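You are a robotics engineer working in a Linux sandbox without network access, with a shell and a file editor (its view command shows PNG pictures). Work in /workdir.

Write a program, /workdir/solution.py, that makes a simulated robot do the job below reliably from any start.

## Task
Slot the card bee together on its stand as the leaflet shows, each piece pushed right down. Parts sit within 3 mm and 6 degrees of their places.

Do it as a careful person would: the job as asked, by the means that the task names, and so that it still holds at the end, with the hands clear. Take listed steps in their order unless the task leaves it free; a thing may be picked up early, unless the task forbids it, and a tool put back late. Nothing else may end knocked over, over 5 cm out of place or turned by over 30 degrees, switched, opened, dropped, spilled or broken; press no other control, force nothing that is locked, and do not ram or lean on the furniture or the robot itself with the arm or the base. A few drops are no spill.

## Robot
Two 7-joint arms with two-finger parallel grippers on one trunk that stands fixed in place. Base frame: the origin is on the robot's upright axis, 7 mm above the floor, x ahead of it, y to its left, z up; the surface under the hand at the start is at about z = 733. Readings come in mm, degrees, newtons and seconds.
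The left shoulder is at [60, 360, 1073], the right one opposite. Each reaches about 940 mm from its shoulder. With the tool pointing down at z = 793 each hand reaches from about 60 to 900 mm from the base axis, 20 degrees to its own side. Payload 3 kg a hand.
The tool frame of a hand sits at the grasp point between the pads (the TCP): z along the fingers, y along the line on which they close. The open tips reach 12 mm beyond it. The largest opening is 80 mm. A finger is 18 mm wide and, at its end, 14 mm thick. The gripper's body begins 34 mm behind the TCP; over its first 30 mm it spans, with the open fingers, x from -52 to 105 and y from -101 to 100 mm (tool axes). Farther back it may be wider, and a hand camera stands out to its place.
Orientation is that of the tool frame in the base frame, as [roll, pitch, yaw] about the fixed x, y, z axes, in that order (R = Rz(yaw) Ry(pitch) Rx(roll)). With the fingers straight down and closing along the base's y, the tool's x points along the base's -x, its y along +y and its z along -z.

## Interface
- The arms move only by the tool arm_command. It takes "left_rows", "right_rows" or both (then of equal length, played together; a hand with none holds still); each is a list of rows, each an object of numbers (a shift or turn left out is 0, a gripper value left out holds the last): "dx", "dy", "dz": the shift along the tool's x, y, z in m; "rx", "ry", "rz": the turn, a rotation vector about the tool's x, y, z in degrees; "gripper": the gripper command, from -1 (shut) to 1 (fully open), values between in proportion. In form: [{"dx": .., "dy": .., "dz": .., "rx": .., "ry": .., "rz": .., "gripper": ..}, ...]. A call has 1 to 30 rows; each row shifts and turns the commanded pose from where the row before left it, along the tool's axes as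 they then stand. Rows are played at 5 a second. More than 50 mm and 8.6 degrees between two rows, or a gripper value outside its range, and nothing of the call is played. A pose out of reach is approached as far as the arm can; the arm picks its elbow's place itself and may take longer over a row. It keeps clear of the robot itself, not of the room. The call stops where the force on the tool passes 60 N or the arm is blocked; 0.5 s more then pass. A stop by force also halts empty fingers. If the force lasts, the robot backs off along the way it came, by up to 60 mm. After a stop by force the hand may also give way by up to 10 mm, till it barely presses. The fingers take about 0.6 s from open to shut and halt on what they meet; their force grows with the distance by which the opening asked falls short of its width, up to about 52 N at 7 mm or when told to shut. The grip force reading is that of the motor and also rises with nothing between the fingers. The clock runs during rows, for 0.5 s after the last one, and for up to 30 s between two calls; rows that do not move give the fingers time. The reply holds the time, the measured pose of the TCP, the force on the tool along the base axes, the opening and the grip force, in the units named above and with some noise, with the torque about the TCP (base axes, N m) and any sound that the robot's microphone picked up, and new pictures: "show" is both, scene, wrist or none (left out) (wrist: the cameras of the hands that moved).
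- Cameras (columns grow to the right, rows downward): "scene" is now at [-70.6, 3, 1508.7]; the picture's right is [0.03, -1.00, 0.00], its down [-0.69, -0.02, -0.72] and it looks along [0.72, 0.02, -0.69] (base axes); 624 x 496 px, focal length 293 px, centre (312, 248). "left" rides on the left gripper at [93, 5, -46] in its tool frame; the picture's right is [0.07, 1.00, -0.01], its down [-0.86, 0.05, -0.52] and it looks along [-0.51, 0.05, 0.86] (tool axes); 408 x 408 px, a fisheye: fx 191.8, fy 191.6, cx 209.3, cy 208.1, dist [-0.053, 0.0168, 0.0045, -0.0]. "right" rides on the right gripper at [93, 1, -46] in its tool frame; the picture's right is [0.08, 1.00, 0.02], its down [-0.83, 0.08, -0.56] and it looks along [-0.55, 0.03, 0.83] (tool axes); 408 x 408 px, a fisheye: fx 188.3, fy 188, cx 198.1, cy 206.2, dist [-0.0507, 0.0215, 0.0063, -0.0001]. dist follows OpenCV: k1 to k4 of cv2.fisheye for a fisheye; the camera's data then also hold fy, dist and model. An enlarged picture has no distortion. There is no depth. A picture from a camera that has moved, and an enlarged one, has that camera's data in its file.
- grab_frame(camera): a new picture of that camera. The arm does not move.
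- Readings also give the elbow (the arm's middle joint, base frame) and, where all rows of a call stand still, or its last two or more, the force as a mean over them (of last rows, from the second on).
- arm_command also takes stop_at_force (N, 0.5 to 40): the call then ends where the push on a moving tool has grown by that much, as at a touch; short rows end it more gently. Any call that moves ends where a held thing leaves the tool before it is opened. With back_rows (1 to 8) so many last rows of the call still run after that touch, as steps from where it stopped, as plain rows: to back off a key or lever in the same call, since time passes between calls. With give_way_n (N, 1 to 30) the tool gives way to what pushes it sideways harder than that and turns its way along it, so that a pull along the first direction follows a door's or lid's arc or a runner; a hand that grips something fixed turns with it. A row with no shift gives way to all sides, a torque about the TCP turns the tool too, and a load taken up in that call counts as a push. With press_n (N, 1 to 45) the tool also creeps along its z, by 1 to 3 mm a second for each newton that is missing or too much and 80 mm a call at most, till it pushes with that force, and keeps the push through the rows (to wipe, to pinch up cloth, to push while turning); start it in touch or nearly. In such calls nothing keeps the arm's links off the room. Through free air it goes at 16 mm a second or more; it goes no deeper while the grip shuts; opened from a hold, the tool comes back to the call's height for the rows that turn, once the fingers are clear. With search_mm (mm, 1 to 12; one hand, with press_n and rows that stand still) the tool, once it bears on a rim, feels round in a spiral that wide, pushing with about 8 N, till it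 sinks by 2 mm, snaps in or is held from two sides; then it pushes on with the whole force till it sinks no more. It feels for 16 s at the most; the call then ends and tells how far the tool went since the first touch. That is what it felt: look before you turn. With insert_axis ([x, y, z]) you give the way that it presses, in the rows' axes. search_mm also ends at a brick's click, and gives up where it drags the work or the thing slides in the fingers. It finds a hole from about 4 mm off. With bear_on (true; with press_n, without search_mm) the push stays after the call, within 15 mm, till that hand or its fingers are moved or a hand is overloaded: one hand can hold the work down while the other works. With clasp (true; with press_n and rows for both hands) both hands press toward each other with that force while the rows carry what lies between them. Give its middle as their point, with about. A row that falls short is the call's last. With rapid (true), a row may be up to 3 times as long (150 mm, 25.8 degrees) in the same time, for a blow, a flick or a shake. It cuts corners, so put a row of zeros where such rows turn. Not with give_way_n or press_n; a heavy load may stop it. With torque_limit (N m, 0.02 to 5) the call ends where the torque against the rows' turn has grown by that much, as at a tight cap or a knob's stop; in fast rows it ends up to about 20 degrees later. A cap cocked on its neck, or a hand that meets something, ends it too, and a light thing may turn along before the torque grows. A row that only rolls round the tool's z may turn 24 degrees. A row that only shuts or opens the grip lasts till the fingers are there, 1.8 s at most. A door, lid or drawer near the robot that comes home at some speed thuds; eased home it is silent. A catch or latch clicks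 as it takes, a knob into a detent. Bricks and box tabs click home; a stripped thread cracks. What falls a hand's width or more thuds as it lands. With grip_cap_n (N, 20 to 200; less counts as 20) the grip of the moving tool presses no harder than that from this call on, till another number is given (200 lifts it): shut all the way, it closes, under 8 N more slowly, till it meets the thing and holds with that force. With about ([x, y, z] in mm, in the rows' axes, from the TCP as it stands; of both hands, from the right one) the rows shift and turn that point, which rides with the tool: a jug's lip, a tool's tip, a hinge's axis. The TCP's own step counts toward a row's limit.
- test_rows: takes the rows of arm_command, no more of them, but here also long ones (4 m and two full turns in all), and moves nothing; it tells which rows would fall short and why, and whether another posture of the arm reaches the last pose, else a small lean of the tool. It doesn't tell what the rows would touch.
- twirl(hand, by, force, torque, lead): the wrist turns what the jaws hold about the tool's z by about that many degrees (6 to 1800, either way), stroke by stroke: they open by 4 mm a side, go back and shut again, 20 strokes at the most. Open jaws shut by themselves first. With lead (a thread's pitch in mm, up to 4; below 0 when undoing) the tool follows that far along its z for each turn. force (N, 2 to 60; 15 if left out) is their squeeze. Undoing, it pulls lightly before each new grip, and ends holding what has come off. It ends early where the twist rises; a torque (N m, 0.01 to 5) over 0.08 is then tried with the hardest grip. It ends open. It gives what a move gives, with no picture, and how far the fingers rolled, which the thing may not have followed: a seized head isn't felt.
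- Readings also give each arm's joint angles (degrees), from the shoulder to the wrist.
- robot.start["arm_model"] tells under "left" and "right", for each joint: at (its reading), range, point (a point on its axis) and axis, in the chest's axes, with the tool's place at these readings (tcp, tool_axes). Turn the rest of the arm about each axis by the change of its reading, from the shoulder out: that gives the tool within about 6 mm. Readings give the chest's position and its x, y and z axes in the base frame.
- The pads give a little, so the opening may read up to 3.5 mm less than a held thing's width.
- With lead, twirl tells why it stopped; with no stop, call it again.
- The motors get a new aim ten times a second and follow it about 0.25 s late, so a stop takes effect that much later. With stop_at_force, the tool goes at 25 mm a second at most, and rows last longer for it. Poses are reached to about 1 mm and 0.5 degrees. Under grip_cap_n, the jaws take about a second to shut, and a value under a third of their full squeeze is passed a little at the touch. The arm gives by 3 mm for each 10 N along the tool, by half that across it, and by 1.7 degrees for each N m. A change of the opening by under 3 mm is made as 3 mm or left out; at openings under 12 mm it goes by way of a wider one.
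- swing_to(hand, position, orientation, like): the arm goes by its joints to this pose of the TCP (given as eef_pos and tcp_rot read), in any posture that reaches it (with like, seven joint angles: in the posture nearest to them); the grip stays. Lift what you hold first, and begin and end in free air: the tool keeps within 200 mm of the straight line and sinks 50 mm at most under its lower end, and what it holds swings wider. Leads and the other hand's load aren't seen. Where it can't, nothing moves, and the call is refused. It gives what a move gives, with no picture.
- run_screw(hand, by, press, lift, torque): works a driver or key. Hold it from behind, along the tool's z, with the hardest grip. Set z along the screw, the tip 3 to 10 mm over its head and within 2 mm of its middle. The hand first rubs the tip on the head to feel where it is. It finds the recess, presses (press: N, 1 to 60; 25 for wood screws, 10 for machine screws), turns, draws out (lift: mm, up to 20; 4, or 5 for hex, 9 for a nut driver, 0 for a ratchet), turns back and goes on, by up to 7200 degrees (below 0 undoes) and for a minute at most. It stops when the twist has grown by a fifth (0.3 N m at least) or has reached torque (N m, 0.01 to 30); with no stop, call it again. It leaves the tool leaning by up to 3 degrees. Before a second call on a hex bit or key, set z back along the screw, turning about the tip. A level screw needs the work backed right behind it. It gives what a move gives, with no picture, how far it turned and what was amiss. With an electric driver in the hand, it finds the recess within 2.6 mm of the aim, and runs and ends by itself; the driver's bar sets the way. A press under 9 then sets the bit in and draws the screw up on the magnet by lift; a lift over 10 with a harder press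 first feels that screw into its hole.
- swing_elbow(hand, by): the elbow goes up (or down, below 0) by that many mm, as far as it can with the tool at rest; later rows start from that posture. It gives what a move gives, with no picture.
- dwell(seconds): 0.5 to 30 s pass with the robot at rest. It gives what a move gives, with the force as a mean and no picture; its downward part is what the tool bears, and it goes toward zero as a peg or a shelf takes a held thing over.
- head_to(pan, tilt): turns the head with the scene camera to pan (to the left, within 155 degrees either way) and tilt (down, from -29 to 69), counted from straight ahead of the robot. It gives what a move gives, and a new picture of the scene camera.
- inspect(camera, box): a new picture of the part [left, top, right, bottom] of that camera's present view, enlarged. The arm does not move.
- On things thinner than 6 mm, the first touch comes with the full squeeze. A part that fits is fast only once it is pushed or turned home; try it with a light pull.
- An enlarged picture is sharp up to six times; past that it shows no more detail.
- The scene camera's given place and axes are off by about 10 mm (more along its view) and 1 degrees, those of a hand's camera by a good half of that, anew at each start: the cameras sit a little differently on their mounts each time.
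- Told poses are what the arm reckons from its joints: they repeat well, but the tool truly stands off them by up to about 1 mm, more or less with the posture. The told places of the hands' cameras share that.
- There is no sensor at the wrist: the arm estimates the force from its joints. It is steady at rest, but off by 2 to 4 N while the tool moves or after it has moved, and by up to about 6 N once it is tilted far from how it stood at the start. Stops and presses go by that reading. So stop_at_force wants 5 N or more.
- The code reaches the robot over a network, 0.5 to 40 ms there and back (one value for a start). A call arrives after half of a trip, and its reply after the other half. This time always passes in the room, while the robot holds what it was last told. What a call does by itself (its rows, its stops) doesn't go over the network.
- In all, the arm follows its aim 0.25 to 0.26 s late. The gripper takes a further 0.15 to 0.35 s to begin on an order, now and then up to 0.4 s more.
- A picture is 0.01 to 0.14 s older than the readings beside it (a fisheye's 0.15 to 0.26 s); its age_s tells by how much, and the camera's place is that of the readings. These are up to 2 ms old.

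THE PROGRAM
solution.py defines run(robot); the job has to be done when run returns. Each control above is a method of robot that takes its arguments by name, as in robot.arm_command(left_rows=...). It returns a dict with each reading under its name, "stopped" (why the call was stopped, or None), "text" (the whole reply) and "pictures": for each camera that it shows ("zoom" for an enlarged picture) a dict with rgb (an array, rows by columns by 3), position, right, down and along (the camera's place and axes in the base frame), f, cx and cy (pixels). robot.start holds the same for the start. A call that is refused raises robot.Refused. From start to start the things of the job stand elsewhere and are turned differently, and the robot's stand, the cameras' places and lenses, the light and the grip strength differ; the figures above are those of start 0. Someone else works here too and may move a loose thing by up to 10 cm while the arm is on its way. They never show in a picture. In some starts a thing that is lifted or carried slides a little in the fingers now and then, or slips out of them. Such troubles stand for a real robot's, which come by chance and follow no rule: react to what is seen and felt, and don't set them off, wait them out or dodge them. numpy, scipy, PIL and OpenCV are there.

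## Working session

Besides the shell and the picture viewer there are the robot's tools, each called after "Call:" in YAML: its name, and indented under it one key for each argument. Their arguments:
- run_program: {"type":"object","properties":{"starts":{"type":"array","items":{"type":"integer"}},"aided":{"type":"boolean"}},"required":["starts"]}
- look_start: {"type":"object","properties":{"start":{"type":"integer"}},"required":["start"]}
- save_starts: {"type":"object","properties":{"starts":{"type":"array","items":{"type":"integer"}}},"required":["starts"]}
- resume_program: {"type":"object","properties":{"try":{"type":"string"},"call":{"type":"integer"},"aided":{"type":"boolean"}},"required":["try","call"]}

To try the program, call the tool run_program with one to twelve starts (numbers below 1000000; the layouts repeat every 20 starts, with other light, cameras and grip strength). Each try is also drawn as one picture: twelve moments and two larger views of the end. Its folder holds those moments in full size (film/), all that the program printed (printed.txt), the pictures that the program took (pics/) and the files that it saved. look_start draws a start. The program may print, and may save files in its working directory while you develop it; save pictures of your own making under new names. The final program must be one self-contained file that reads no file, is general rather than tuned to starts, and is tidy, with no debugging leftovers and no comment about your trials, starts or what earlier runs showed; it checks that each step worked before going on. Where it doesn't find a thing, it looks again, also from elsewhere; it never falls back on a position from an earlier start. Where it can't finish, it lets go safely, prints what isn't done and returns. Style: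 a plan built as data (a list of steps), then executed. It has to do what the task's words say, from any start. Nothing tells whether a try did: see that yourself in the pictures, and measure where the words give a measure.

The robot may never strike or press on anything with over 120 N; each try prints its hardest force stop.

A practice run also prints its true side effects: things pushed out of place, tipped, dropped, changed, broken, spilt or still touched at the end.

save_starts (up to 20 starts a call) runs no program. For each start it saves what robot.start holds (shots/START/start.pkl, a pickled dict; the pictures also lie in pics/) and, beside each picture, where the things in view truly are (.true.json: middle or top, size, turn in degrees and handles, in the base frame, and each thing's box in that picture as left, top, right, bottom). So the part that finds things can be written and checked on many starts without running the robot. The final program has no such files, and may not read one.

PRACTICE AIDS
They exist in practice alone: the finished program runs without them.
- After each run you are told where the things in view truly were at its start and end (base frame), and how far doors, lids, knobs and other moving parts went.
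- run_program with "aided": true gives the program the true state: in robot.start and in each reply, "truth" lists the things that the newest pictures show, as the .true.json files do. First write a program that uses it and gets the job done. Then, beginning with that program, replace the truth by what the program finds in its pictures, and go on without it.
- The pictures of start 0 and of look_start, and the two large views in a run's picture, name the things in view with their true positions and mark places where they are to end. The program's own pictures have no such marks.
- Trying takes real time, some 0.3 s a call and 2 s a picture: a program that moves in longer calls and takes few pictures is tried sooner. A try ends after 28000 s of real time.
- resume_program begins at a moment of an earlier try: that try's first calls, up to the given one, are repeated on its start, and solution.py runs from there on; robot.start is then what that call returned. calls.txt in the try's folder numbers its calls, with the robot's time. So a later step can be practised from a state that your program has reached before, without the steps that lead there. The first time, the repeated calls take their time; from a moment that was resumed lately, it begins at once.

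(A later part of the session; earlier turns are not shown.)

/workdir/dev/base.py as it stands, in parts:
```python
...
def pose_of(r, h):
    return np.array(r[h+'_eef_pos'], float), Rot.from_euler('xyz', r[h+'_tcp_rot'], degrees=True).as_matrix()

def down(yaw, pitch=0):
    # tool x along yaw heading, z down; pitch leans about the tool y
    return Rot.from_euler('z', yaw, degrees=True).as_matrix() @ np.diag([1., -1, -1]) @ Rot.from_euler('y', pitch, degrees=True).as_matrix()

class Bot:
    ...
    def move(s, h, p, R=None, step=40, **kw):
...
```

View /workdir/runs/003_start13/film.png

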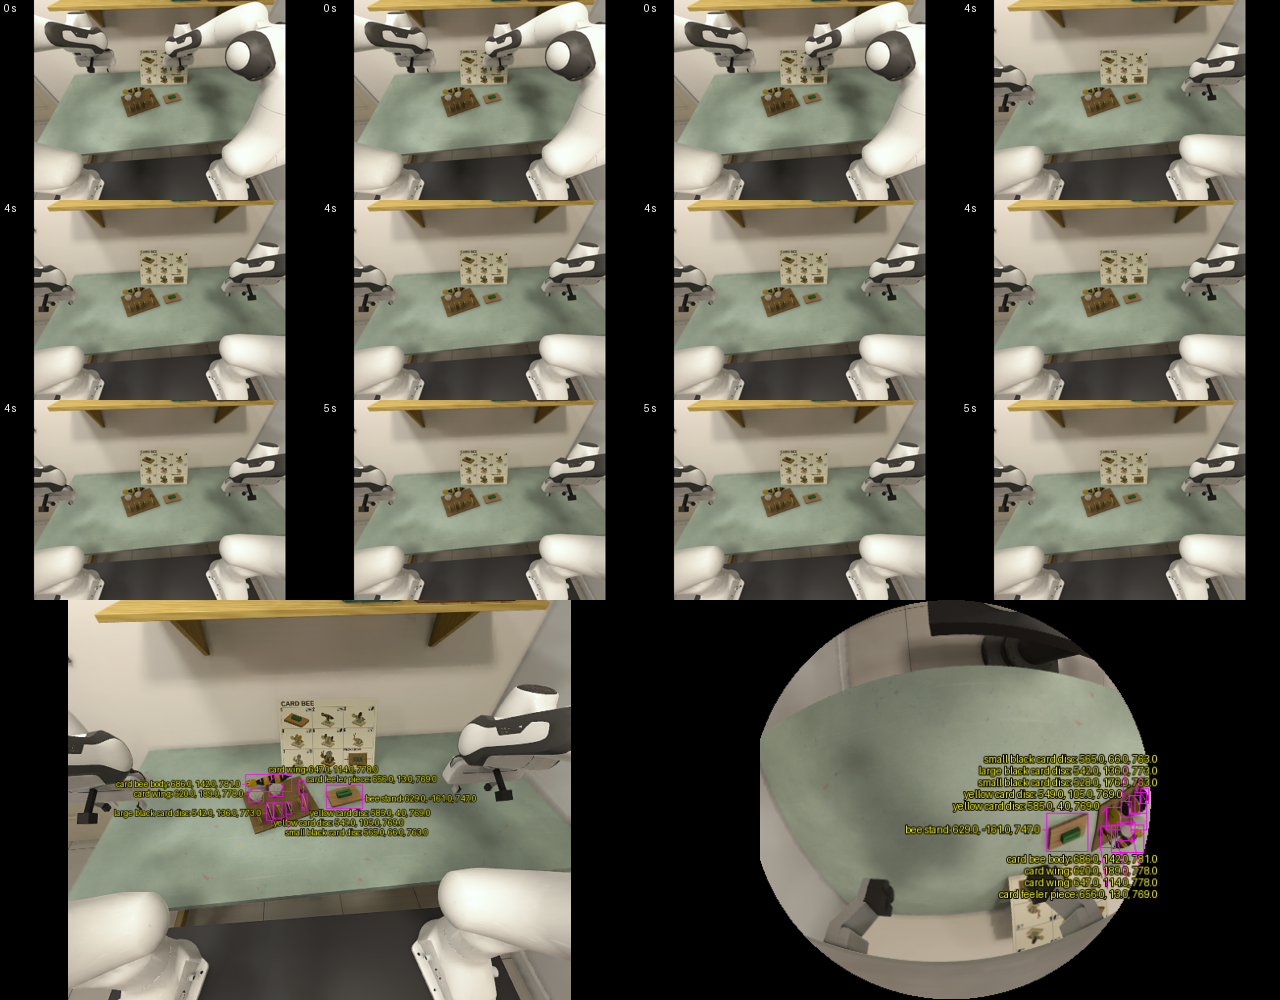

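```bash
cd /workdir && cat > dev/mont.py <<'E'
import sys
from PIL import Image
out=sys.argv[1]; cols=int(sys.argv[2]); sc=float(sys.argv[3]); fs=sys.argv[4:]
ims=[Image.open(f).convert('RGB') for f in fs]
ims=[i.resize((int(i.width*sc),int(i.height*sc)),Image.LANCZOS) for i in ims]
w=max(i.width for i in ims);h=max(i.height for i in ims)
W=Image.new('RGB',(cols*w,((len(ims)+cols-1)//cols)*h))
for k,i in enumerate(ims): W.paste(i,((k%cols)*w,(k//cols)*h))
W.save(out)
E
python3 dev/mont.py pics/m.png 2 1.5 runs/003_start13/pics/00[4-7]_zoom.png
```

```text
(no output)
```

View /workdir/pics/m.png

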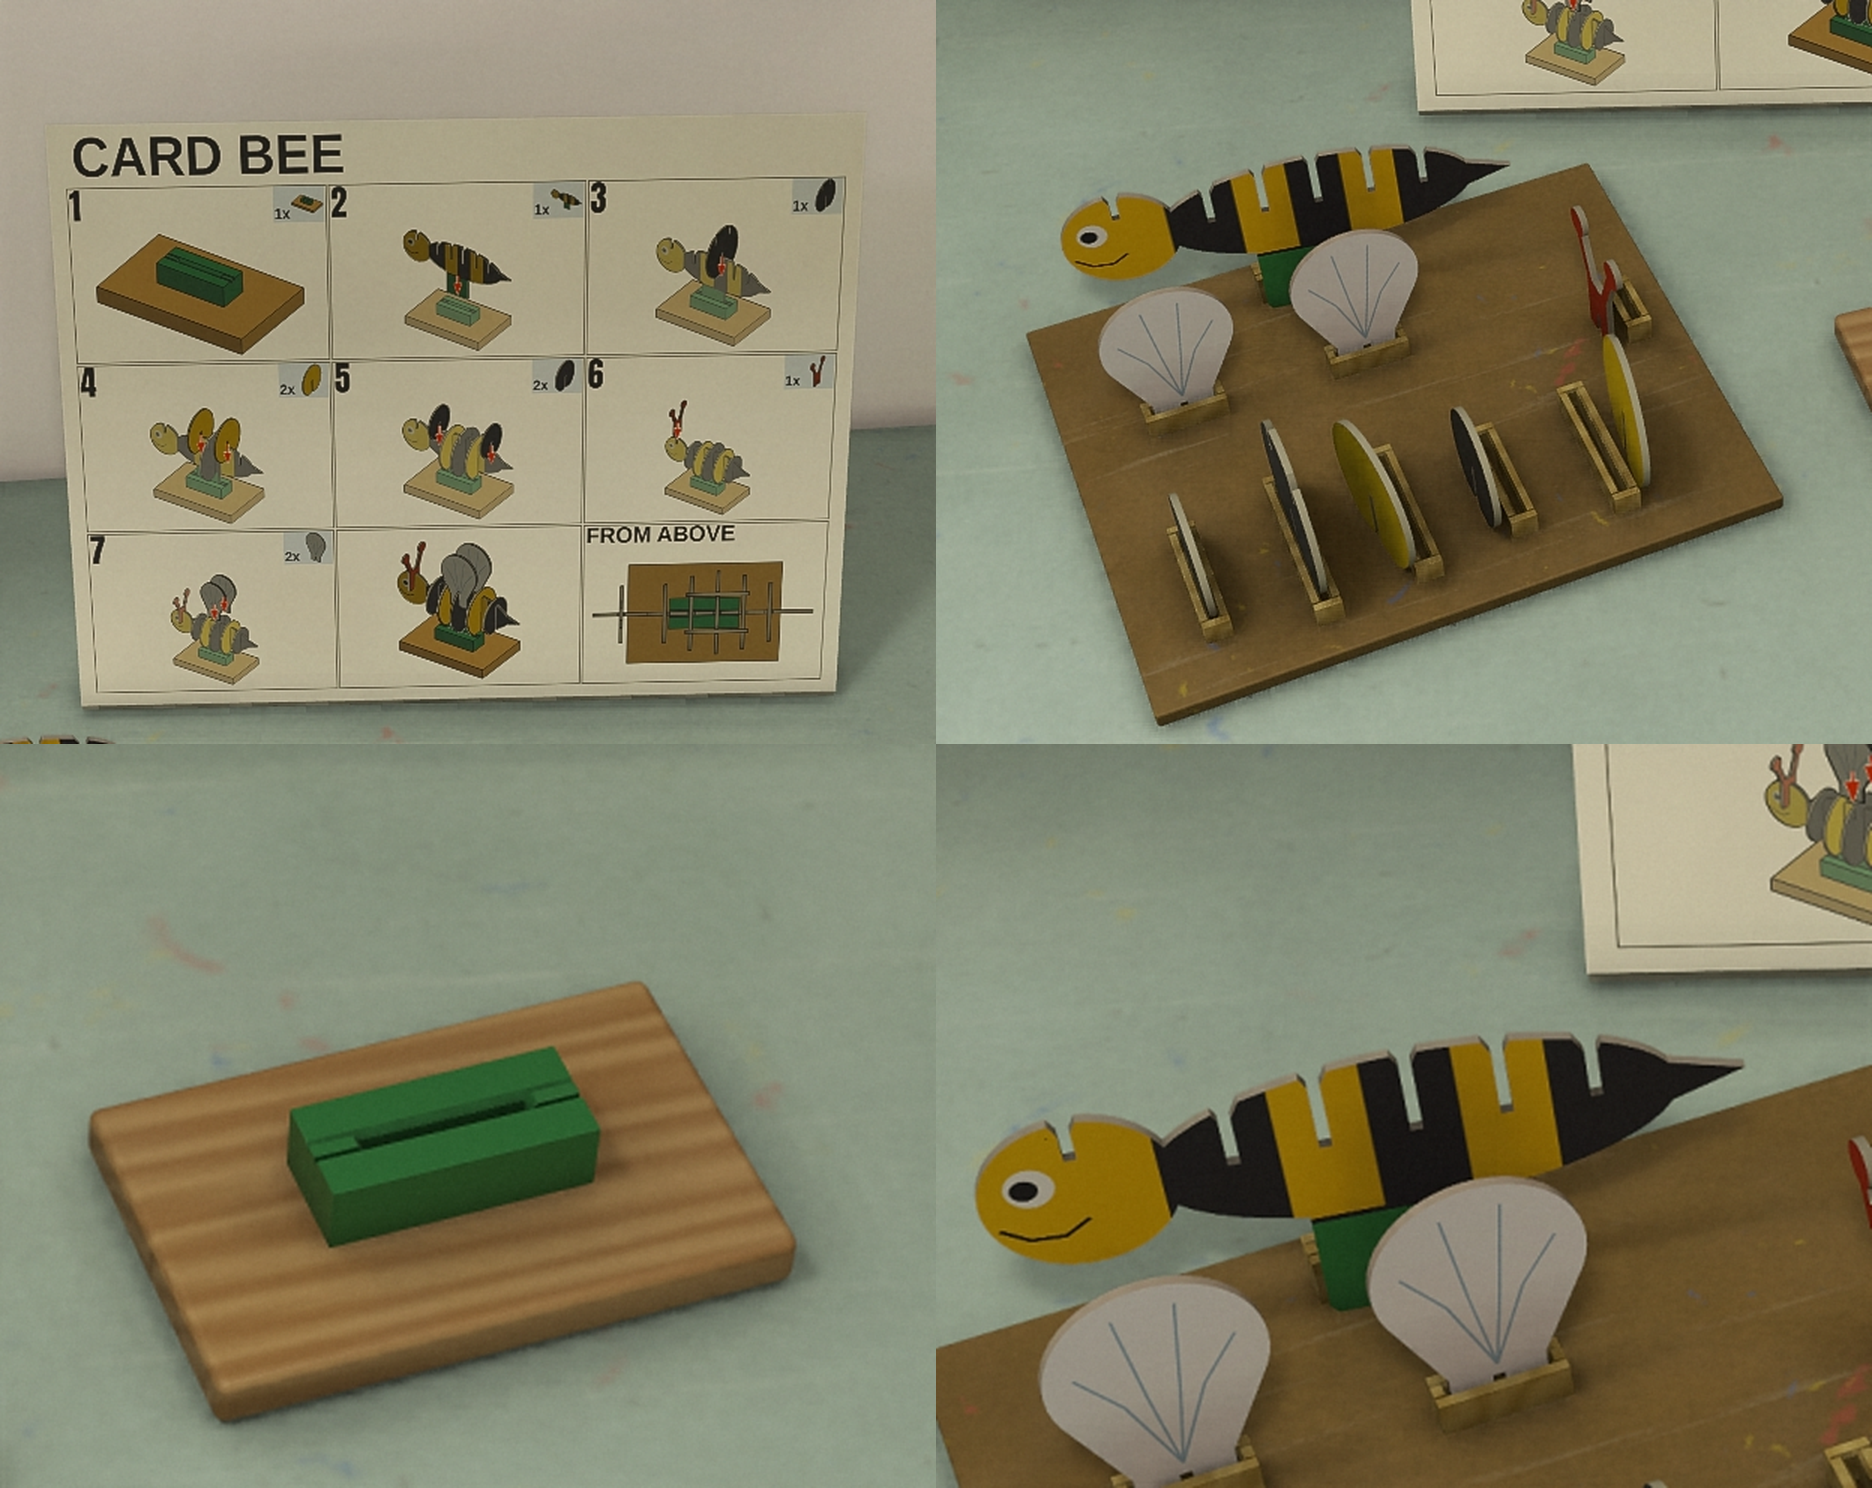

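```bash
cd /workdir && cat >> dev/base.py <<'E'

def proj(pic, P):
    d = np.atleast_2d(np.array(P, float)) - pic['position']
    x, y, z = d@pic['right'], d@pic['down'], d@pic['along']
    if pic.get('model') == 'fisheye':
        r = np.hypot(x, y)+1e-9; th = np.arctan2(r, z); k = pic['dist']
        td = th*(1+k[0]*th**2+k[1]*th**4+k[2]*th**6+k[3]*th**8)
        return np.stack([pic['cx']+pic['f']*td*x/r, pic['cy']+pic['fy']*td*y/r], -1)
    return np.stack([pic['cx']+pic['f']*x/z, pic['cy']+pic.get('fy', pic['f'])*y/z], -1)

def cam_now(b, h):
    p0, R0 = pose_of(b.r.start, h); c = dict(b.r.start['pictures'][h]); c.pop('rgb')
    p, R = pose_of(b.last, h); M = R@R0.T
    c['position'] = p+M@(c['position']-p0)
    for k in ('right', 'down', 'along'): c[k] = M@c[k]
    return c

LOG = []
def zoom(b, h, P, half, tag=''):
    u, v = proj(cam_now(b, h), P)[0]
    box = [int(round(x)) for x in (u-half, v-half, u+half, v+half)]
    r = b.r.inspect(camera=h, box=box)
    pic = r['pictures']['zoom']
    print(tag, box, r['text'], {k: (v if k != 'rgb' else v.shape) for k, v in pic.items()})
    LOG.append(dict(tag=tag, hand=h, pic=pic, read={k: v for k, v in b.last.items() if k != 'pictures'}, truth=r.get('truth')))
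    return pic
def save_log():
    pickle.dump(LOG, open('log.pkl', 'wb'))
E
cat dev/base.py > solution.py; cat >> solution.py <<'E'

def run(robot):
    b = Bot(robot)
    T = robot.start['truth']
    g = lambda n: [t for t in T if t['name'] == n]
    st = g('bee stand')[0]; c = np.array(st['centre']); zt = st['foot_top_z'][1]
    b.move('left', [400, 480, 1000])
    for yaw in (180, 135, 225, 270, 104):
        R = down(yaw)
        b.move('right', [c[0]-20*R[0,0], c[1]-20*R[1,0], zt+90], R, show='wrist')
        print({k: (v if k != 'rgb' else v.shape) for k, v in b.last['pictures']['right'].items()}, cam_now(b, 'right'))
        zoom(b, 'right', c, 90, 'stand')
        zoom(b, 'right', [c[0], c[1], zt], 45, 'slot')
    R = down(st['yaw']+180)
    b.move('right', [c[0], c[1], zt+40], R)
    r = robot.arm_command(right_rows=[{'gripper': 0.2}]); print(r['text'])
    b.move('right', [c[0], c[1], zt-2], R, step=10, show='wrist')
    r = robot.arm_command(right_rows=[{'gripper': -1}], grip_cap_n=25); print(r['text'])
    print(robot.dwell(seconds=1)['text'])
    b.move('right', [c[0], c[1], zt+20], R, step=5, show='wrist', stop_at_force=15)
    print(b.last['text'])
    print(robot.dwell(seconds=1)['text'])
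    if not b.last['stopped']:
        R = down(st['yaw']+180+40)
        b.move('right', [c[0]-120, c[1], zt+20], R, step=20)
        b.move('right', [c[0]-120, c[1], zt-2], R, step=5, show='wrist', stop_at_force=8)
    r = robot.arm_command(right_rows=[{'gripper': 0.2}]); print(r['text'])
    robot.arm_command(right_rows=[{'dz': -0.03}]*4, show='both')
    save_log()
E
```

```text
(no output)
```

Call:
run_program:
  starts: [13]
  aided: true

```text
start 13: the program ran to its end; ended at 31 s after 27 calls; force stops 0; side effects: none; picture: runs/004_start13/film.png
truly, at the start (base frame, mm): bee stand middle [629.0, -161.0, 747.0], turned -76.0 degrees; card bee body middle [686.0, 142.0, 781.0], turned -78.0 degrees; small black card disc middle [528.0, 176.0, 763.0], turned 110.0 degrees; yellow card disc middle [549.0, 105.0, 769.0], turned 119.0 degrees; large black card disc middle [542.0, 136.0, 773.0], turned 110.0 degrees; yellow card disc middle [585.0, 4.0, 769.0], turned 103.0 degrees; small black card disc middle [565.0, 66.0, 763.0], turned 110.0 degrees; card wing middle [620.0, 189.0, 778.0], turned -70.0 degrees; card wing middle [647.0, 114.0, 778.0], turned -70.0 degrees; card feeler piece middle [656.0, 13.0, 769.0], turned 112.0 degrees; bee leaflet middle [896.0, -116.0, 865.0], turned -93.0 degrees; bee parts rack middle [616.0, 103.0, 743.0], turned -70.0 degrees; crimper frame middle [840.0, -218.0, 1413.0], turned -88.0 degrees
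truly, at the end (base frame, mm): bee stand middle [509.0, -161.0, 747.0], turned -36.0 degrees; card bee body middle [686.0, 142.0, 781.0], turned -78.0 degrees; small black card disc middle [528.0, 176.0, 763.0], turned 110.0 degrees; yellow card disc middle [549.0, 105.0, 769.0], turned 119.0 degrees; large black card disc middle [542.0, 136.0, 773.0], turned 110.0 degrees; yellow card disc middle [585.0, 4.0, 769.0], turned 103.0 degrees; small black card disc middle [565.0, 66.0, 763.0], turned 110.0 degrees; card wing middle [620.0, 189.0, 778.0], turned -70.0 degrees; card wing middle [647.0, 114.0, 778.0], turned -70.0 degrees; card feeler piece middle [656.0, 13.0, 769.0], turned 112.0 degrees; bee parts rack middle [616.0, 103.0, 743.0], turned -70.0 degrees; bee leaflet middle [896.0, -116.0, 865.0], turned -93.0 degrees
t angles: [-7.2, -28.3, -12.7, 157.7, -7.8, 50.3, -13.5]
left_elbow: [-21.1, 368.1, 1389.0]
right_eef_pos: [628.2, -160.8, 781.7]
right_tcp_rot: [179.9, 0.2, 104.3]
right_ft_force: [-2.6, -0.9, -3.4]
right_moment: [0.17, -0.42, 0.03]
right_grip_width: 25.9
right_finger_force: 24.8
right_joint angles: [27.4, 36.1, -7.7, 114.4, 8.7, 30.0, 89.3]
right_elbow: [288.9, -254.0, 1280.1]
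right joints allow a turn about the tool's z of: [60.0, -340.0]
chest position: [0.1, 0.2, 1073.1]
chest axes: [[1.0, 0.0, 0.0], [0.0, 1.0, 0.0], [0.0, 0.0, 1.0]]
head pan, tilt: [-3.8, 48.4]
clock: 24.8
left_eef_pos: [400.8, 480.4, 1000.3]
left_tcp_rot: [-180.0, 0.0, -180.0]
left_ft_force: [0.0, -1.1, -0.1]
left_mean force: [0.05, -1.01, -0.3]
left_moment: [0.04, 0.01, -0.08]
left_grip_width: 79.9
left_finger_force: 0.1
left_joint angles: [-7.2, -28.3, -12.7, 157.7, -7.8, 50.3, -13.5]
left_elbow: [-21.1, 368.1, 1389.0]
right_eef_pos: [628.4, -160.8, 781.8]
right_tcp_rot: [179.9, 0.2, 104.3]
right_ft_force: [-2.5, -0.8, -3.5]
right_mean force: [-2.56, -0.85, -3.47]
right_moment: [0.17, -0.44, 0.05]
right_grip_width: 25.9
right_finger_force: 24.8
right_joint angles: [27.3, 36.1, -7.7, 114.3, 8.7, 30.0, 89.3]
right_elbow: [288.9, -254.0, 1280.1]
chest position: [0.1, 0.2, 1073.1]
chest axes: [[1.0, 0.0, 0.0], [0.0, 1.0, 0.0], [0.0, 0.0, 1.0]]
head pan, tilt: [-3.8, 48.4]
move right [ 509. -161.  782.] err [-0.3 -0.7  0.1] [ 0.18  0.24 -0.2 ] None [-0.1, -1.3, -4.6] [23.4, 24.1, 0.4, 137.7, 0.3, 18.4, 59.7]
move right [ 509. -161.  760.] err [-0.2  0.   0.2] [ 0.14  0.02 -0.  ] None [-0.9, -0.8, -1.1] [23.7, 27.6, 0.2, 136.7, 0.2, 15.6, 59.7]
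clock: 29.2
left_eef_pos: [400.7, 480.4, 1000.3]
left_tcp_rot: [-180.0, 0.0, -180.0]
left_ft_force: [0.3, -1.1, -0.3]
left_mean force: [0.33, -0.97, -0.16]
left_moment: [0.18, 0.24, -0.05]
left_grip_width: 79.9
left_finger_force: 0.1
left_joint angles: [-7.2, -28.3, -12.7, 157.7, -7.8, 50.3, -13.5]
left_elbow: [-21.1, 368.1, 1389.0]
right_eef_pos: [508.9, -161.1, 760.3]
right_tcp_rot: [179.9, -0.1, 143.9]
right_ft_force: [-0.8, -0.8, -0.1]
right_mean force: [-0.86, -0.79, -0.45]
right_moment: [0.04, -0.35, -0.04]
right_grip_width: 47.8
right_finger_force: 0.1
right_joint angles: [23.7, 27.6, 0.2, 136.7, 0.2, 15.6, 59.8]
right_elbow: [260.9, -270.9, 1314.9]
right joints allow a turn about the tool's z of: [100.0, -310.0]
chest position: [0.1, 0.2, 1073.1]
chest axes: [[1.0, 0.0, 0.0], [0.0, 1.0, 0.0], [0.0, 0.0, 1.0]]
head pan, tilt: [-3.8, 48.4]
```

```bash
cd /workdir && grep -E "^(stand|slot|move|\{)" runs/004_start13/printed.txt | cut -c1-900 | head -8; ls runs/004_start13 runs/004_start13/pics/*.png; python3 dev/mont.py pics/m.png 5 0.95 $(ls runs/004_start13/pics/*.png | tail -n +4 | grep -v scene | head -20)
```

```text
move left [ 400.  480. 1000.] err [0.6 0.5 0.1] [-0.1 -0.2 -0. ] None [0.2, -0.6, -0.2] [-7.2, -28.4, -12.8, 157.7, -7.7, 50.2, -13.7]
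move right [ 649. -161.  852.] err [-0.4  0.1  0.4] [-0.  -0.1  0. ] None [-1.7, -0.6, 0.0] [14.0, 29.8, 4.8, 111.4, -3.9, 38.9, 21.2]
{'position': array([ 560.1, -160.4,  893.1]), 'right': array([0.0688, 0.9966, 0.0448]), 'down': array([ 0.8608, -0.0819,  0.5024]), 'along': array([ 0.5045,  0.004 , -0.8634]), 'f': 186.7, 'cx': 194.2, 'cy': 203.2, 'fy': 186.4, 'dist': array([-0.0405,  0.007 ,  0.0064,  0.0011]), 'model': 'fisheye', 'age_s': 0.241, 'rgb': (408, 408, 3)} {'position': array([ 560.02857633, -160.7       ,  893.24547599]), 'right': array([0.06892101, 0.9966    , 0.04532036]), 'down': array([ 0.86032358, -0.0824    ,  0.50290231]), 'along': array([ 0.5049072 ,  0.0043    , -0.86312009]), 'f': 186.7, 'cx': 194.2, 'cy': 203.2, 'fy': 186.4, 'dist': array([-0.0405,  0.007 ,  0.0064,  0.0011]), 'model': 'fisheye', 'age_s': 0.258}
stand [102, 97, 282, 277] 1.78 times; it has an f, cx and cy of its own {'position': array([ 560.2, -160.3,  893.1]), 'right': array([0.0687, 0.9966, 0.0449]), 'down': array([ 0.8607, -0.0819,  0.5025]), 'along': array([ 0.5045,  0.0042, -0.8634]), 'f': 331.4, 'cx': 209.9, 'cy': 247.5, 'age_s': 0.238, 'rgb': (408, 408, 3)}
slot [147, 150, 237, 240] 4.30 times; it has an f, cx and cy of its own {'position': array([ 560.2, -160.3,  893.1]), 'right': array([0.0687, 0.9966, 0.0449]), 'down': array([ 0.8608, -0.0819,  0.5023]), 'along': array([ 0.5044,  0.0042, -0.8635]), 'f': 802.1, 'cx': 214.3, 'cy': 242.8, 'age_s': 0.258, 'rgb': (408, 408, 3)}
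move right [ 643.1 -175.1  852. ] err [ 0.3 -0.5  0.8] [ 0.28 -0.14 -0.  ] None [-1.5, 0.4, -0.3] [20.9, 28.4, -3.5, 113.9, 3.0, 37.6, 60.5]
{'position': array([ 581. , -113. ,  893.6]), 'right': array([0.7532, 0.656 , 0.0498]), 'down': array([ 0.5496, -0.6692,  0.5002]), 'along': array([ 0.3614, -0.3494, -0.8644]), 'f': 186.7, 'cx': 194.2, 'cy': 203.2, 'fy': 186.4, 'dist': array([-0.0405,  0.007 ,  0.0064,  0.0011]), 'model': 'fisheye', 'age_s': 0.233, 'rgb': (408, 408, 3)} {'position': array([ 580.86136686, -113.08212364,  893.95488429]), 'right': array([0.75337813, 0.65567309, 0.05029704]), 'down': array([ 0.54945651, -0.66969886,  0.49945784]), 'along': array([ 0.36113014, -0.34865138, -0.86484292]), 'f': 186.7, 'cx': 194.2, 'cy': 203.2, 'fy': 186.4, 'dist': array([-0.0405,  0.007 ,  0.0064,  0.0011]), 'model': 'fisheye', 'age_s': 0.258}
stand [101, 96, 281, 276] 1.77 times; it has an f, cx and cy of its own {'position': array([ 580.9, -112.9,  893.6]), 'right': array([0.7529, 0.6563, 0.0497]), 'down': array([ 0.55  , -0.6688,  0.5002]), 'along': array([ 0.3615, -0.3493, -0.8644]), 'f': 330.4, 'cx': 212.8, 'cy': 250.2, 'age_s': 0.23, 'rgb': (408, 408, 3)}
runs/004_start13/pics/000_left.png
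runs/004_start13/pics/000_right.png
runs/004_start13/pics/000_scene.png
runs/004_start13/pics/002_right.png
runs/004_start13/pics/003_zoom.png
runs/004_start13/pics/004_zoom.png
runs/004_start13/pics/005_right.png
runs/004_start13/pics/007_zoom.png
runs/004_start13/pics/008_zoom.png
runs/004_start13/pics/009_right.png
runs/004_start13/pics/010_zoom.png
runs/004_start13/pics/011_zoom.png
runs/004_start13/pics/012_right.png
runs/004_start13/pics/013_zoom.png
runs/004_start13/pics/014_zoom.png
runs/004_start13/pics/015_right.png
runs/004_start13/pics/017_zoom.png
runs/004_start13/pics/018_zoom.png
runs/004_start13/pics/021_right.png
runs/004_start13/pics/025_right.png
runs/004_start13/pics/029_right.png
runs/004_start13/pics/031_right.png
runs/004_start13/pics/031_scene.png

runs/004_start13:
calls.txt
film
film.png
log.pkl
pics
printed.txt
solution.py
```

View /workdir/pics/m.png

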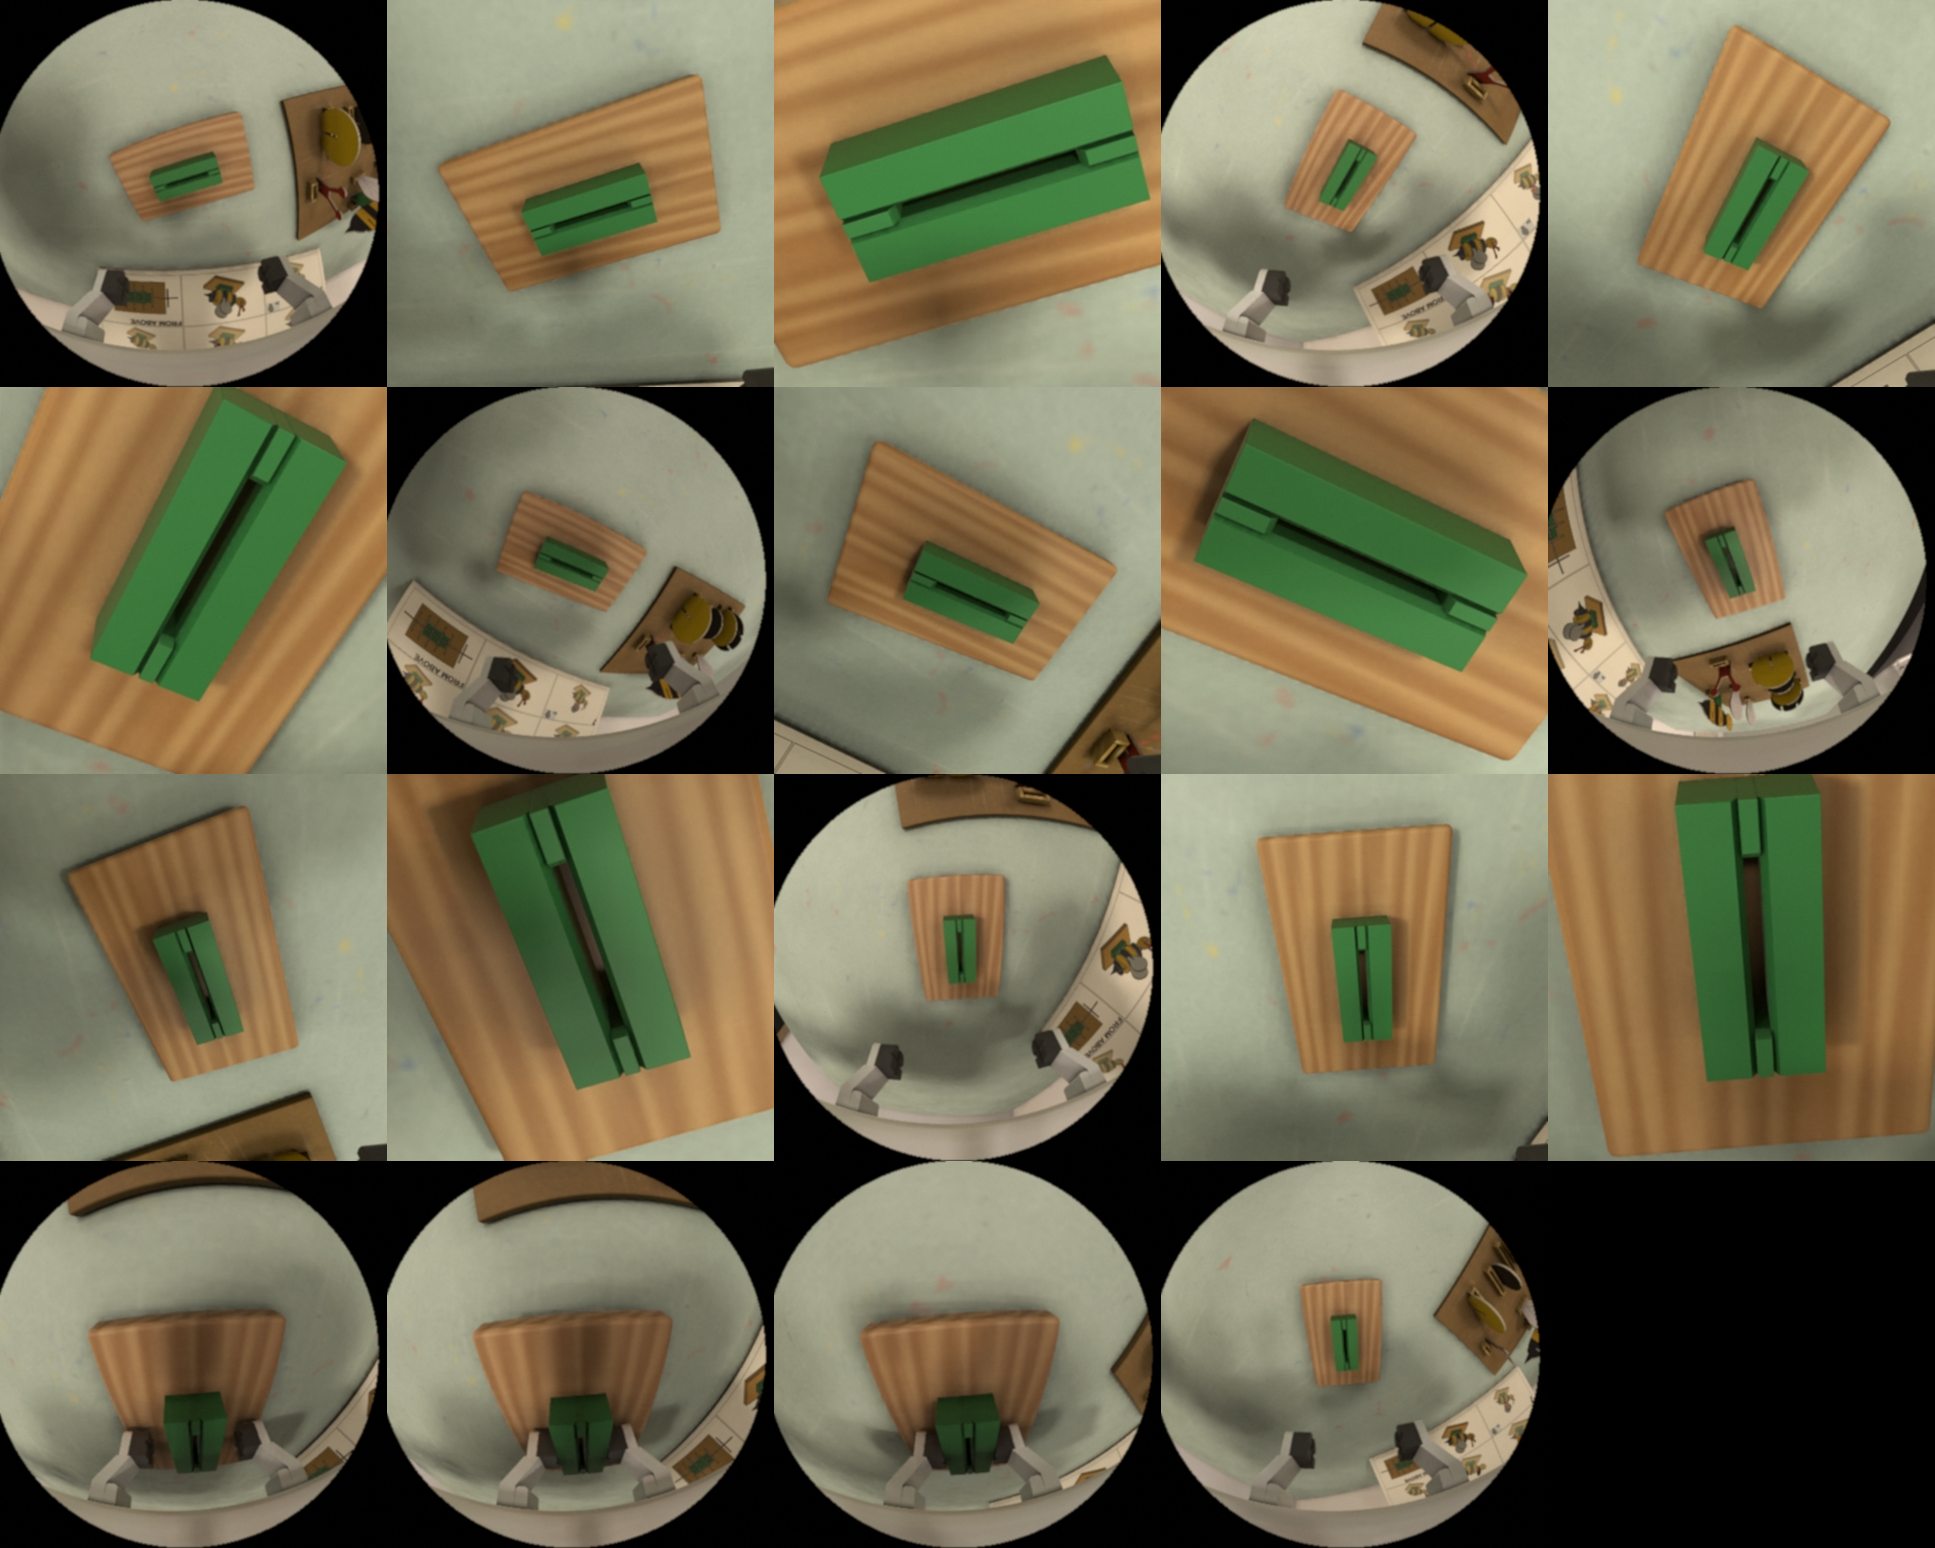

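Call:
save_starts:
  starts: [20,21,22,23,24,25,26,27,28,29,30,31,32,33,34,35,36,37,38,39]

```text
shots/20: start.pkl, pics/000_scene.true.json, pics/000_right.true.json, pics/000_left.true.json
shots/21: start.pkl, pics/000_scene.true.json, pics/000_right.true.json, pics/000_left.true.json
shots/22: start.pkl, pics/000_scene.true.json, pics/000_right.true.json, pics/000_left.true.json
shots/23: start.pkl, pics/000_scene.true.json, pics/000_right.true.json, pics/000_left.true.json
shots/24: start.pkl, pics/000_scene.true.json, pics/000_right.true.json, pics/000_left.true.json
shots/25: start.pkl, pics/000_scene.true.json, pics/000_right.true.json, pics/000_left.true.json
shots/26: start.pkl, pics/000_scene.true.json, pics/000_right.true.json, pics/000_left.true.json
shots/27: start.pkl, pics/000_scene.true.json, pics/000_right.true.json, pics/000_left.true.json
shots/28: start.pkl, pics/000_scene.true.json, pics/000_right.true.json, pics/000_left.true.json
shots/29: start.pkl, pics/000_scene.true.json, pics/000_right.true.json, pics/000_left.true.json
shots/30: start.pkl, pics/000_scene.true.json, pics/000_right.true.json, pics/000_left.true.json
shots/31: start.pkl, pics/000_scene.true.json, pics/000_right.true.json, pics/000_left.true.json
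shots/32: start.pkl, pics/000_scene.true.json, pics/000_right.true.json, pics/000_left.true.json
shots/33: start.pkl, pics/000_scene.true.json, pics/000_right.true.json, pics/000_left.true.json
shots/34: start.pkl, pics/000_scene.true.json, pics/000_right.true.json, pics/000_left.true.json
shots/35: start.pkl, pics/000_scene.true.json, pics/000_right.true.json, pics/000_left.true.json
shots/36: start.pkl, pics/000_scene.true.json, pics/000_right.true.json, pics/000_left.true.json
shots/37: start.pkl, pics/000_scene.true.json, pics/000_right.true.json, pics/000_left.true.json
shots/38: start.pkl, pics/000_scene.true.json, pics/000_right.true.json, pics/000_left.true.json
shots/39: start.pkl, pics/000_scene.true.json, pics/000_right.true.json, pics/000_left.true.json
```

Call:
save_starts:
  starts: [40,42,44,46,57,62,66,77,82,86,97,102,117,137,47,67,52,72,45,48]

```text
shots/40: start.pkl, pics/000_scene.true.json, pics/000_right.true.json, pics/000_left.true.json
shots/42: start.pkl, pics/000_scene.true.json, pics/000_right.true.json, pics/000_left.true.json
shots/44: start.pkl, pics/000_scene.true.json, pics/000_right.true.json, pics/000_left.true.json
shots/46: start.pkl, pics/000_scene.true.json, pics/000_right.true.json, pics/000_left.true.json
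shots/57: start.pkl, pics/000_scene.true.json, pics/000_right.true.json, pics/000_left.true.json
shots/62: start.pkl, pics/000_scene.true.json, pics/000_right.true.json, pics/000_left.true.json
shots/66: start.pkl, pics/000_scene.true.json, pics/000_right.true.json, pics/000_left.true.json
shots/77: start.pkl, pics/000_scene.true.json, pics/000_right.true.json, pics/000_left.true.json
shots/82: start.pkl, pics/000_scene.true.json, pics/000_right.true.json, pics/000_left.true.json
shots/86: start.pkl, pics/000_scene.true.json, pics/000_right.true.json, pics/000_left.true.json
shots/97: start.pkl, pics/000_scene.true.json, pics/000_right.true.json, pics/000_left.true.json
shots/102: start.pkl, pics/000_scene.true.json, pics/000_right.true.json, pics/000_left.true.json
shots/117: start.pkl, pics/000_scene.true.json, pics/000_right.true.json, pics/000_left.true.json
shots/137: start.pkl, pics/000_scene.true.json, pics/000_right.true.json, pics/000_left.true.json
shots/47: start.pkl, pics/000_scene.true.json, pics/000_right.true.json, pics/000_left.true.json
shots/67: start.pkl, pics/000_scene.true.json, pics/000_right.true.json, pics/000_left.true.json
shots/52: start.pkl, pics/000_scene.true.json, pics/000_right.true.json, pics/000_left.true.json
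shots/72: start.pkl, pics/000_scene.true.json, pics/000_right.true.json, pics/000_left.true.json
shots/45: start.pkl, pics/000_scene.true.json, pics/000_right.true.json, pics/000_left.true.json
shots/48: start.pkl, pics/000_scene.true.json, pics/000_right.true.json, pics/000_left.true.json
```

```bash
cd /workdir && cat > dev/truths.py <<'E'
import json,pickle,os,numpy as np
def truth(s):
    T={}
    for c in ('scene','left','right'):
        for t in json.load(open(f'/workdir/shots/{s}/pics/000_{c}.true.json'))['things']:
            T[(t['name'],tuple(t.get('centre',[])))]=t
    return list(T.values())
STARTS=sorted((int(x) for x in os.listdir('/workdir/shots')),key=lambda s:(s%20,s))
if __name__=='__main__':
  for s in STARTS:
    T=truth(s)
    rk=[t for t in T if t['name']=='bee parts rack'][0]; st=[t for t in T if t['name']=='bee stand'][0]
    k=rk['size'][0]/280
    a=np.radians(rk['yaw']);R=np.array([[np.cos(a),-np.sin(a)],[np.sin(a),np.cos(a)]])
    o=f"{s:3d} k{k:.2f} rk{rk['centre'][0]:.0f},{rk['centre'][1]:.0f},{rk['yaw']:.0f} z{rk['foot_top_z'][0]:.0f} st{st['centre'][0]:.0f},{st['centre'][1]:.0f},{st['yaw']:.0f}|"
    for t in T:
        if 'card' in t['name']:
            q=R.T@(np.array(t['centre'][:2])-rk['centre'][:2])/k
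            o+=f" {t['name'].replace('card ','')[0]}{q[0]:.0f},{q[1]:.0f},{(t['yaw']-rk['yaw']+90)%360-90:.0f}"+(f"T{t['tilt']}" if t['tilt'] else '')
    print(o)
E
python3 dev/truths.py
```

```text
  0 k0.94 rk679,112,-74 z733 st772,-199,-87| b-16,108,-6 s-105,-61,180 y-15,-61,180 l-59,-61,180 y75,-61,180 s44,-58,187 w-84,36,0 w0,35,0 f109,11,-5
 20 k0.94 rk679,112,-74 z733 st772,-199,-87| b-16,108,-6 s-105,-61,180 y-15,-61,180 l-59,-61,180 y75,-61,180 s44,-58,187 w-84,36,0 w0,35,0 f109,11,-5
 40 k0.94 rk679,112,-74 z733 st772,-199,-87| b-16,108,-6 s-105,-61,180 y-15,-61,180 l-59,-61,180 y75,-61,180 s44,-58,187 w-84,36,0 w0,35,0 f109,11,-5
  1 k0.98 rk699,133,-77 z749 st718,-176,-139| b-11,95,0 s-104,-62,180 y-24,-57,185 l-59,-62,180 y76,-62,180 s31,-62,180 w-84,35,0 w1,35,0 f119,10,2
 21 k0.98 rk699,132,-77 z749 st718,-176,-139| b-12,95,0 s-104,-62,180 y-25,-57,185 l-60,-62,180 y75,-61,180 s30,-61,180 w-85,35,0 w-0,36,0 f118,11,2
  2 k0.96 rk759,107,-108 z739 st724,-183,-76| b-12,104,3 s-104,-61,180 y-15,-62,180 l-60,-61,180 y64,-57,174 s19,-67,170 w-85,36,0 w0,36,0 f108,19,177
 22 k0.96 rk759,107,-108 z739 st724,-183,-76| b-12,104,3 s-104,-61,180 y-15,-62,180 l-60,-61,180 y64,-57,174 s19,-67,170 w-85,36,0 w0,36,0 f108,19,177
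 42 k0.96 rk759,107,-108 z739 st724,-182,-76| b-12,104,3 s-105,-62,180 y-15,-62,180 l-60,-61,180 y64,-57,175 s19,-67,170 w-85,36,0 w-0,35,0 f107,19,177
 62 k0.96 rk759,107,-108 z739 st724,-183,-76| b-12,104,3 s-104,-61,180 y-15,-62,180 l-60,-61,180 y64,-57,175 s19,-67,170 w-85,36,0 w0,36,0 f108,19,177
 82 k0.96 rk759,107,-108 z739 st724,-182,-76| b-12,104,3 s-105,-62,180 y-15,-62,180 l-60,-61,180 y64,-57,174 s19,-67,170 w-85,36,0 w-0,35,0 f107,19,177
102 k0.96 rk759,107,-108 z739 st724,-183,-76| b-12,104,3 s-104,-61,180 y-15,-62,180 l-60,-61,180 y64,-57,174 s19,-67,170 w-85,36,0 w0,36,0 f108,19,177
  3 k0.96 rk642,206,-88 z731 st666,-46,-93| b-4,81,-4 s-116,-69,187 y-15,-62,180 l-48,-64,172 y65,-61,175 s41,-58,186 w-85,35,0 w0,35,0 f119,9,180
 23 k0.96 rk642,206,-88 z731 st666,-46,-93| b-4,81,-4 s-116,-69,187 y-15,-62,180 l-48,-64,172 y65,-61,175 s41,-58,185 w-85,35,0 w0,35,0 f119,9,180
  4 k1.01 rk715,-110,-96 z737 st653,-367,-61| b-13,108,-9 s-104,-63,180 y-15,-62,180 l-68,-66,179 y75,-62,180 s30,-62,1 w-86,34,0 w-1,35,0 f132,8,161
 24 k1.01 rk715,-110,-96 z737 st653,-367,-61| b-13,108,-9 s-104,-63,180 y-15,-62,180 l-68,-66,179 y75,-62,180 s30,-62,1 w-86,34,0 w-1,35,0 f132,8,161
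 44 k1.01 rk715,-110,-96 z737 st653,-367,-61| b-13,108,-9 s-104,-63,180 y-15,-62,180 l-68,-66,179 y75,-62,180 s30,-62,1 w-86,34,0 w-1,35,0 f132,8,161
  5 k0.93 rk613,200,-76 z732 st646,-96,-96| b-11,95,0 s-91,-56,165 y-15,-62,180 l-61,-61,180 y88,-56,175 s43,-58,174 w-85,36,0 w-0,34,0 f108,19,184
 25 k0.93 rk613,200,-76 z732 st646,-96,-96| b-11,95,0 s-91,-56,165 y-15,-62,180 l-61,-61,180 y88,-56,175 s43,-58,174 w-84,35,0 w-0,34,0 f108,19,184
 45 k0.93 rk613,200,-76 z732 st646,-96,-96| b-11,95,0 s-91,-56,165 y-15,-62,180 l-61,-61,180 y88,-56,175 s43,-58,174 w-85,36,0 w-0,34,0 f108,19,184
  6 k1.00 rk748,145,-75 z737 st757,-151,-99| b-6,104,-4 s-106,-61,180 y-16,-62,180 l-73,-67,184 y74,-62,180 s30,-63,180 w-85,35,0 w0,35,0 f118,9,0
 26 k1.00 rk748,145,-75 z737 st757,-151,-99| b-6,104,-4 s-106,-61,180 y-16,-62,180 l-73,-67,184 y74,-62,180 s30,-63,180 w-85,35,0 w0,35,0 f118,9,0
 46 k1.00 rk748,145,-75 z737 st757,-151,-99| b-6,104,-4 s-106,-61,180 y-16,-62,180 l-73,-67,184 y74,-62,180 s30,-63,180 w-85,35,0 w0,35,0 f118,9,0
 66 k1.00 rk748,145,-75 z737 st757,-151,-99| b-6,104,-4 s-106,-61,180 y-16,-62,180 l-73,-67,184 y74,-62,180 s30,-63,180 w-85,35,0 w0,35,0 f118,9,0
 86 k1.00 rk748,145,-75 z737 st757,-151,-99| b-6,104,-4 s-106,-61,180 y-16,-62,180 l-73,-67,184 y74,-62,180 s30,-63,180 w-85,35,0 w0,35,0 f118,9,0
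  7 k1.07 rk656,3,-94 z733 st651,-302,-99| b-10,95,0 s-105,-62,180 y-14,-62,180 l-60,-62,180 y75,-62,180 s39,-64,177 w-85,35,0 w0,35,0 f109,10,184
 27 k1.07 rk656,3,-94 z733 st651,-301,-99| b-10,95,0 s-105,-62,180 y-14,-62,180 l-60,-62,180 y75,-62,180 s39,-64,177 w-85,35,0 w0,35,0 f109,10,184
 47 k1.07 rk656,3,-94 z733 st651,-301,-99| b-10,95,0 s-105,-62,180 y-14,-62,180 l-60,-62,180 y75,-62,180 s39,-64,177 w-85,35,0 w0,35,0 f109,10,184
 67 k1.07 rk656,3,-94 z733 st651,-302,-99| b-10,95,0 s-105,-62,180 y-14,-62,180 l-60,-62,180 y75,-62,180 s39,-64,177 w-85,35,0 w0,35,0 f109,10,184
  8 k0.93 rk628,-66,-103 z734 st627,-340,-56| b-10,95,0 s-105,-62,180 y-25,-68,177 l-68,-55,180 y63,-64,189 s30,-63,180 w-84,35,0 w1,34,0 f118,9,180
 28 k0.93 rk627,-67,-103 z734 st627,-340,-56| b-11,96,0 s-106,-61,180 y-27,-67,177 l-68,-54,180 y62,-63,189 s30,-62,180 w-86,36,0 w-0,35,0 f118,10,180
 48 k0.93 rk628,-66,-103 z734 st627,-340,-56| b-10,95,0 s-105,-62,180 y-25,-68,177 l-68,-55,180 y63,-64,189 s30,-63,180 w-84,35,0 w1,34,0 f118,9,180
  9 k0.97 rk656,79,-99 z747 st597,-219,-88| b-12,95,0 s-115,-68,-2 y-14,-62,180 l-45,-67,170 y75,-62,180 s43,-53,193 w-85,34,0 w-0,34,0 f118,10,0
 29 k0.97 rk656,79,-99 z747 st597,-219,-88| b-12,95,0 s-115,-68,-2 y-14,-62,180 l-45,-67,170 y75,-62,180 s43,-53,193 w-85,34,0 w-0,34,0 f118,10,0
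 10 k0.94 rk726,113,-84 z731 st709,-172,-87| b-13,82,-10 s-104,-62,180 y-22,-63,1 l-68,-55,179 y68,-61,180 s17,-67,198 w-86,35,0 w-1,36,0 f127,16,0
 30 k0.94 rk726,113,-84 z731 st709,-172,-87| b-13,82,-10 s-104,-62,180 y-22,-63,1 l-68,-55,179 y68,-61,180 s17,-67,198 w-86,35,0 w-1,36,0 f127,16,0
 11 k0.97 rk644,73,-99 z740 st672,-214,-95| b-12,94,0 s-91,-63,192 y-15,-63,180 l-60,-63,180 y65,-52,182 s19,-66,177 w-86,34,0 w-0,34,0 f126,13,171
 31 k0.97 rk644,73,-99 z740 st672,-213,-95| b-12,94,0 s-91,-63,192 y-15,-63,180 l-60,-63,180 y65,-52,182 s19,-66,177 w-86,34,0 w-0,34,0 f126,13,171
 12 k1.06 rk694,32,-99 z741 st690,-243,-112| b-11,96,0 s-95,-59,176 y-7,-63,179 l-69,-56,176 y84,-59,183 s30,-61,0 w-85,35,0 w0,35,0 f107,5,188
 32 k1.06 rk694,32,-99 z741 st690,-244,-112| b-11,96,0 s-94,-59,176 y-6,-63,179 l-69,-56,176 y84,-59,183 s30,-61,0 w-85,35,0 w0,35,0 f108,5,188
 52 k1.06 rk694,32,-99 z741 st690,-243,-112| b-11,96,0 s-95,-59,176 y-7,-63,179 l-69,-56,176 y84,-59,183 s30,-61,0 w-85,35,0 w0,35,0 f107,5,188
 72 k1.06 rk694,32,-99 z741 st690,-244,-112| b-11,96,0 s-94,-59,176 y-6,-63,179 l-69,-56,176 y84,-59,183 s30,-61,0 w-85,35,0 w0,35,0 f108,5,188
 13 k0.94 rk616,103,-70 z732 st629,-161,-76| b-14,84,-8 s-105,-61,180 y-26,-66,189 l-60,-62,180 y88,-67,173 s18,-64,180 w-85,35,0 w0,35,0 f105,7,182
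 33 k0.94 rk616,103,-70 z732 st629,-161,-76| b-14,84,-8 s-104,-62,180 y-26,-66,189 l-60,-62,180 y88,-67,173 s18,-64,180 w-85,35,0 w0,35,0 f105,7,182
 14 k0.96 rk715,58,-84 z746 st738,-195,-53| b-13,86,-6 s-105,-61,180 y-15,-61,180 l-60,-62,180 y75,-62,180 s18,-71,173 w-84,36,0 w1,36,0 f129,8,166
 34 k0.96 rk715,58,-84 z746 st738,-195,-53| b-13,86,-6 s-105,-61,180 y-15,-61,180 l-60,-62,180 y75,-62,180 s18,-71,173 w-84,36,0 w1,36,0 f129,8,166
 15 k0.99 rk685,103,-72 z736 st677,-206,-94| b-12,103,-1 s-105,-62,180 y-28,-59,183 l-60,-62,180 y75,-61,180 s30,-62,180 w-86,34,0 w-0,35,0 f118,24,179T1
 35 k0.99 rk685,103,-72 z736 st677,-206,-94| b-12,103,-1 s-104,-63,180 y-27,-58,183 l-60,-62,180 y76,-62,180 s30,-62,180 w-86,34,0 w-0,35,0 f118,24,179T1
 16 k0.99 rk654,184,-78 z731 st676,-115,-70| b-10,95,0 s-116,-52,175 y-15,-62,0 l-70,-67,175 y84,-70,180 s42,-57,173 w-85,36,0 w0,35,0 f128,1,188
 36 k0.99 rk654,184,-78 z731 st676,-115,-70| b-10,95,0 s-116,-52,175 y-15,-62,0 l-70,-67,175 y84,-70,180 s42,-57,173 w-85,36,0 w0,35,0 f128,1,188
 17 k1.04 rk760,74,-104 z732 st696,-200,-112| b-19,105,4 s-118,-61,172 y-15,-63,180 l-60,-63,180 y75,-62,180 s30,-62,180 w-85,34,0 w0,35,0 f118,10,180Traceback (most recent call last):
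  File "/workdir/dev/truths.py", line 12, in <module>
    rk=[t for t in T if t['name']=='bee parts rack'][0]; st=[t for t in T if t['name']=='bee stand'][0]
       ~~~~~~~~~~~~~~~~~~~~~~~~~~~~~~~~~~~~~~~~~~~~~^^^
IndexError: list index out of range
```

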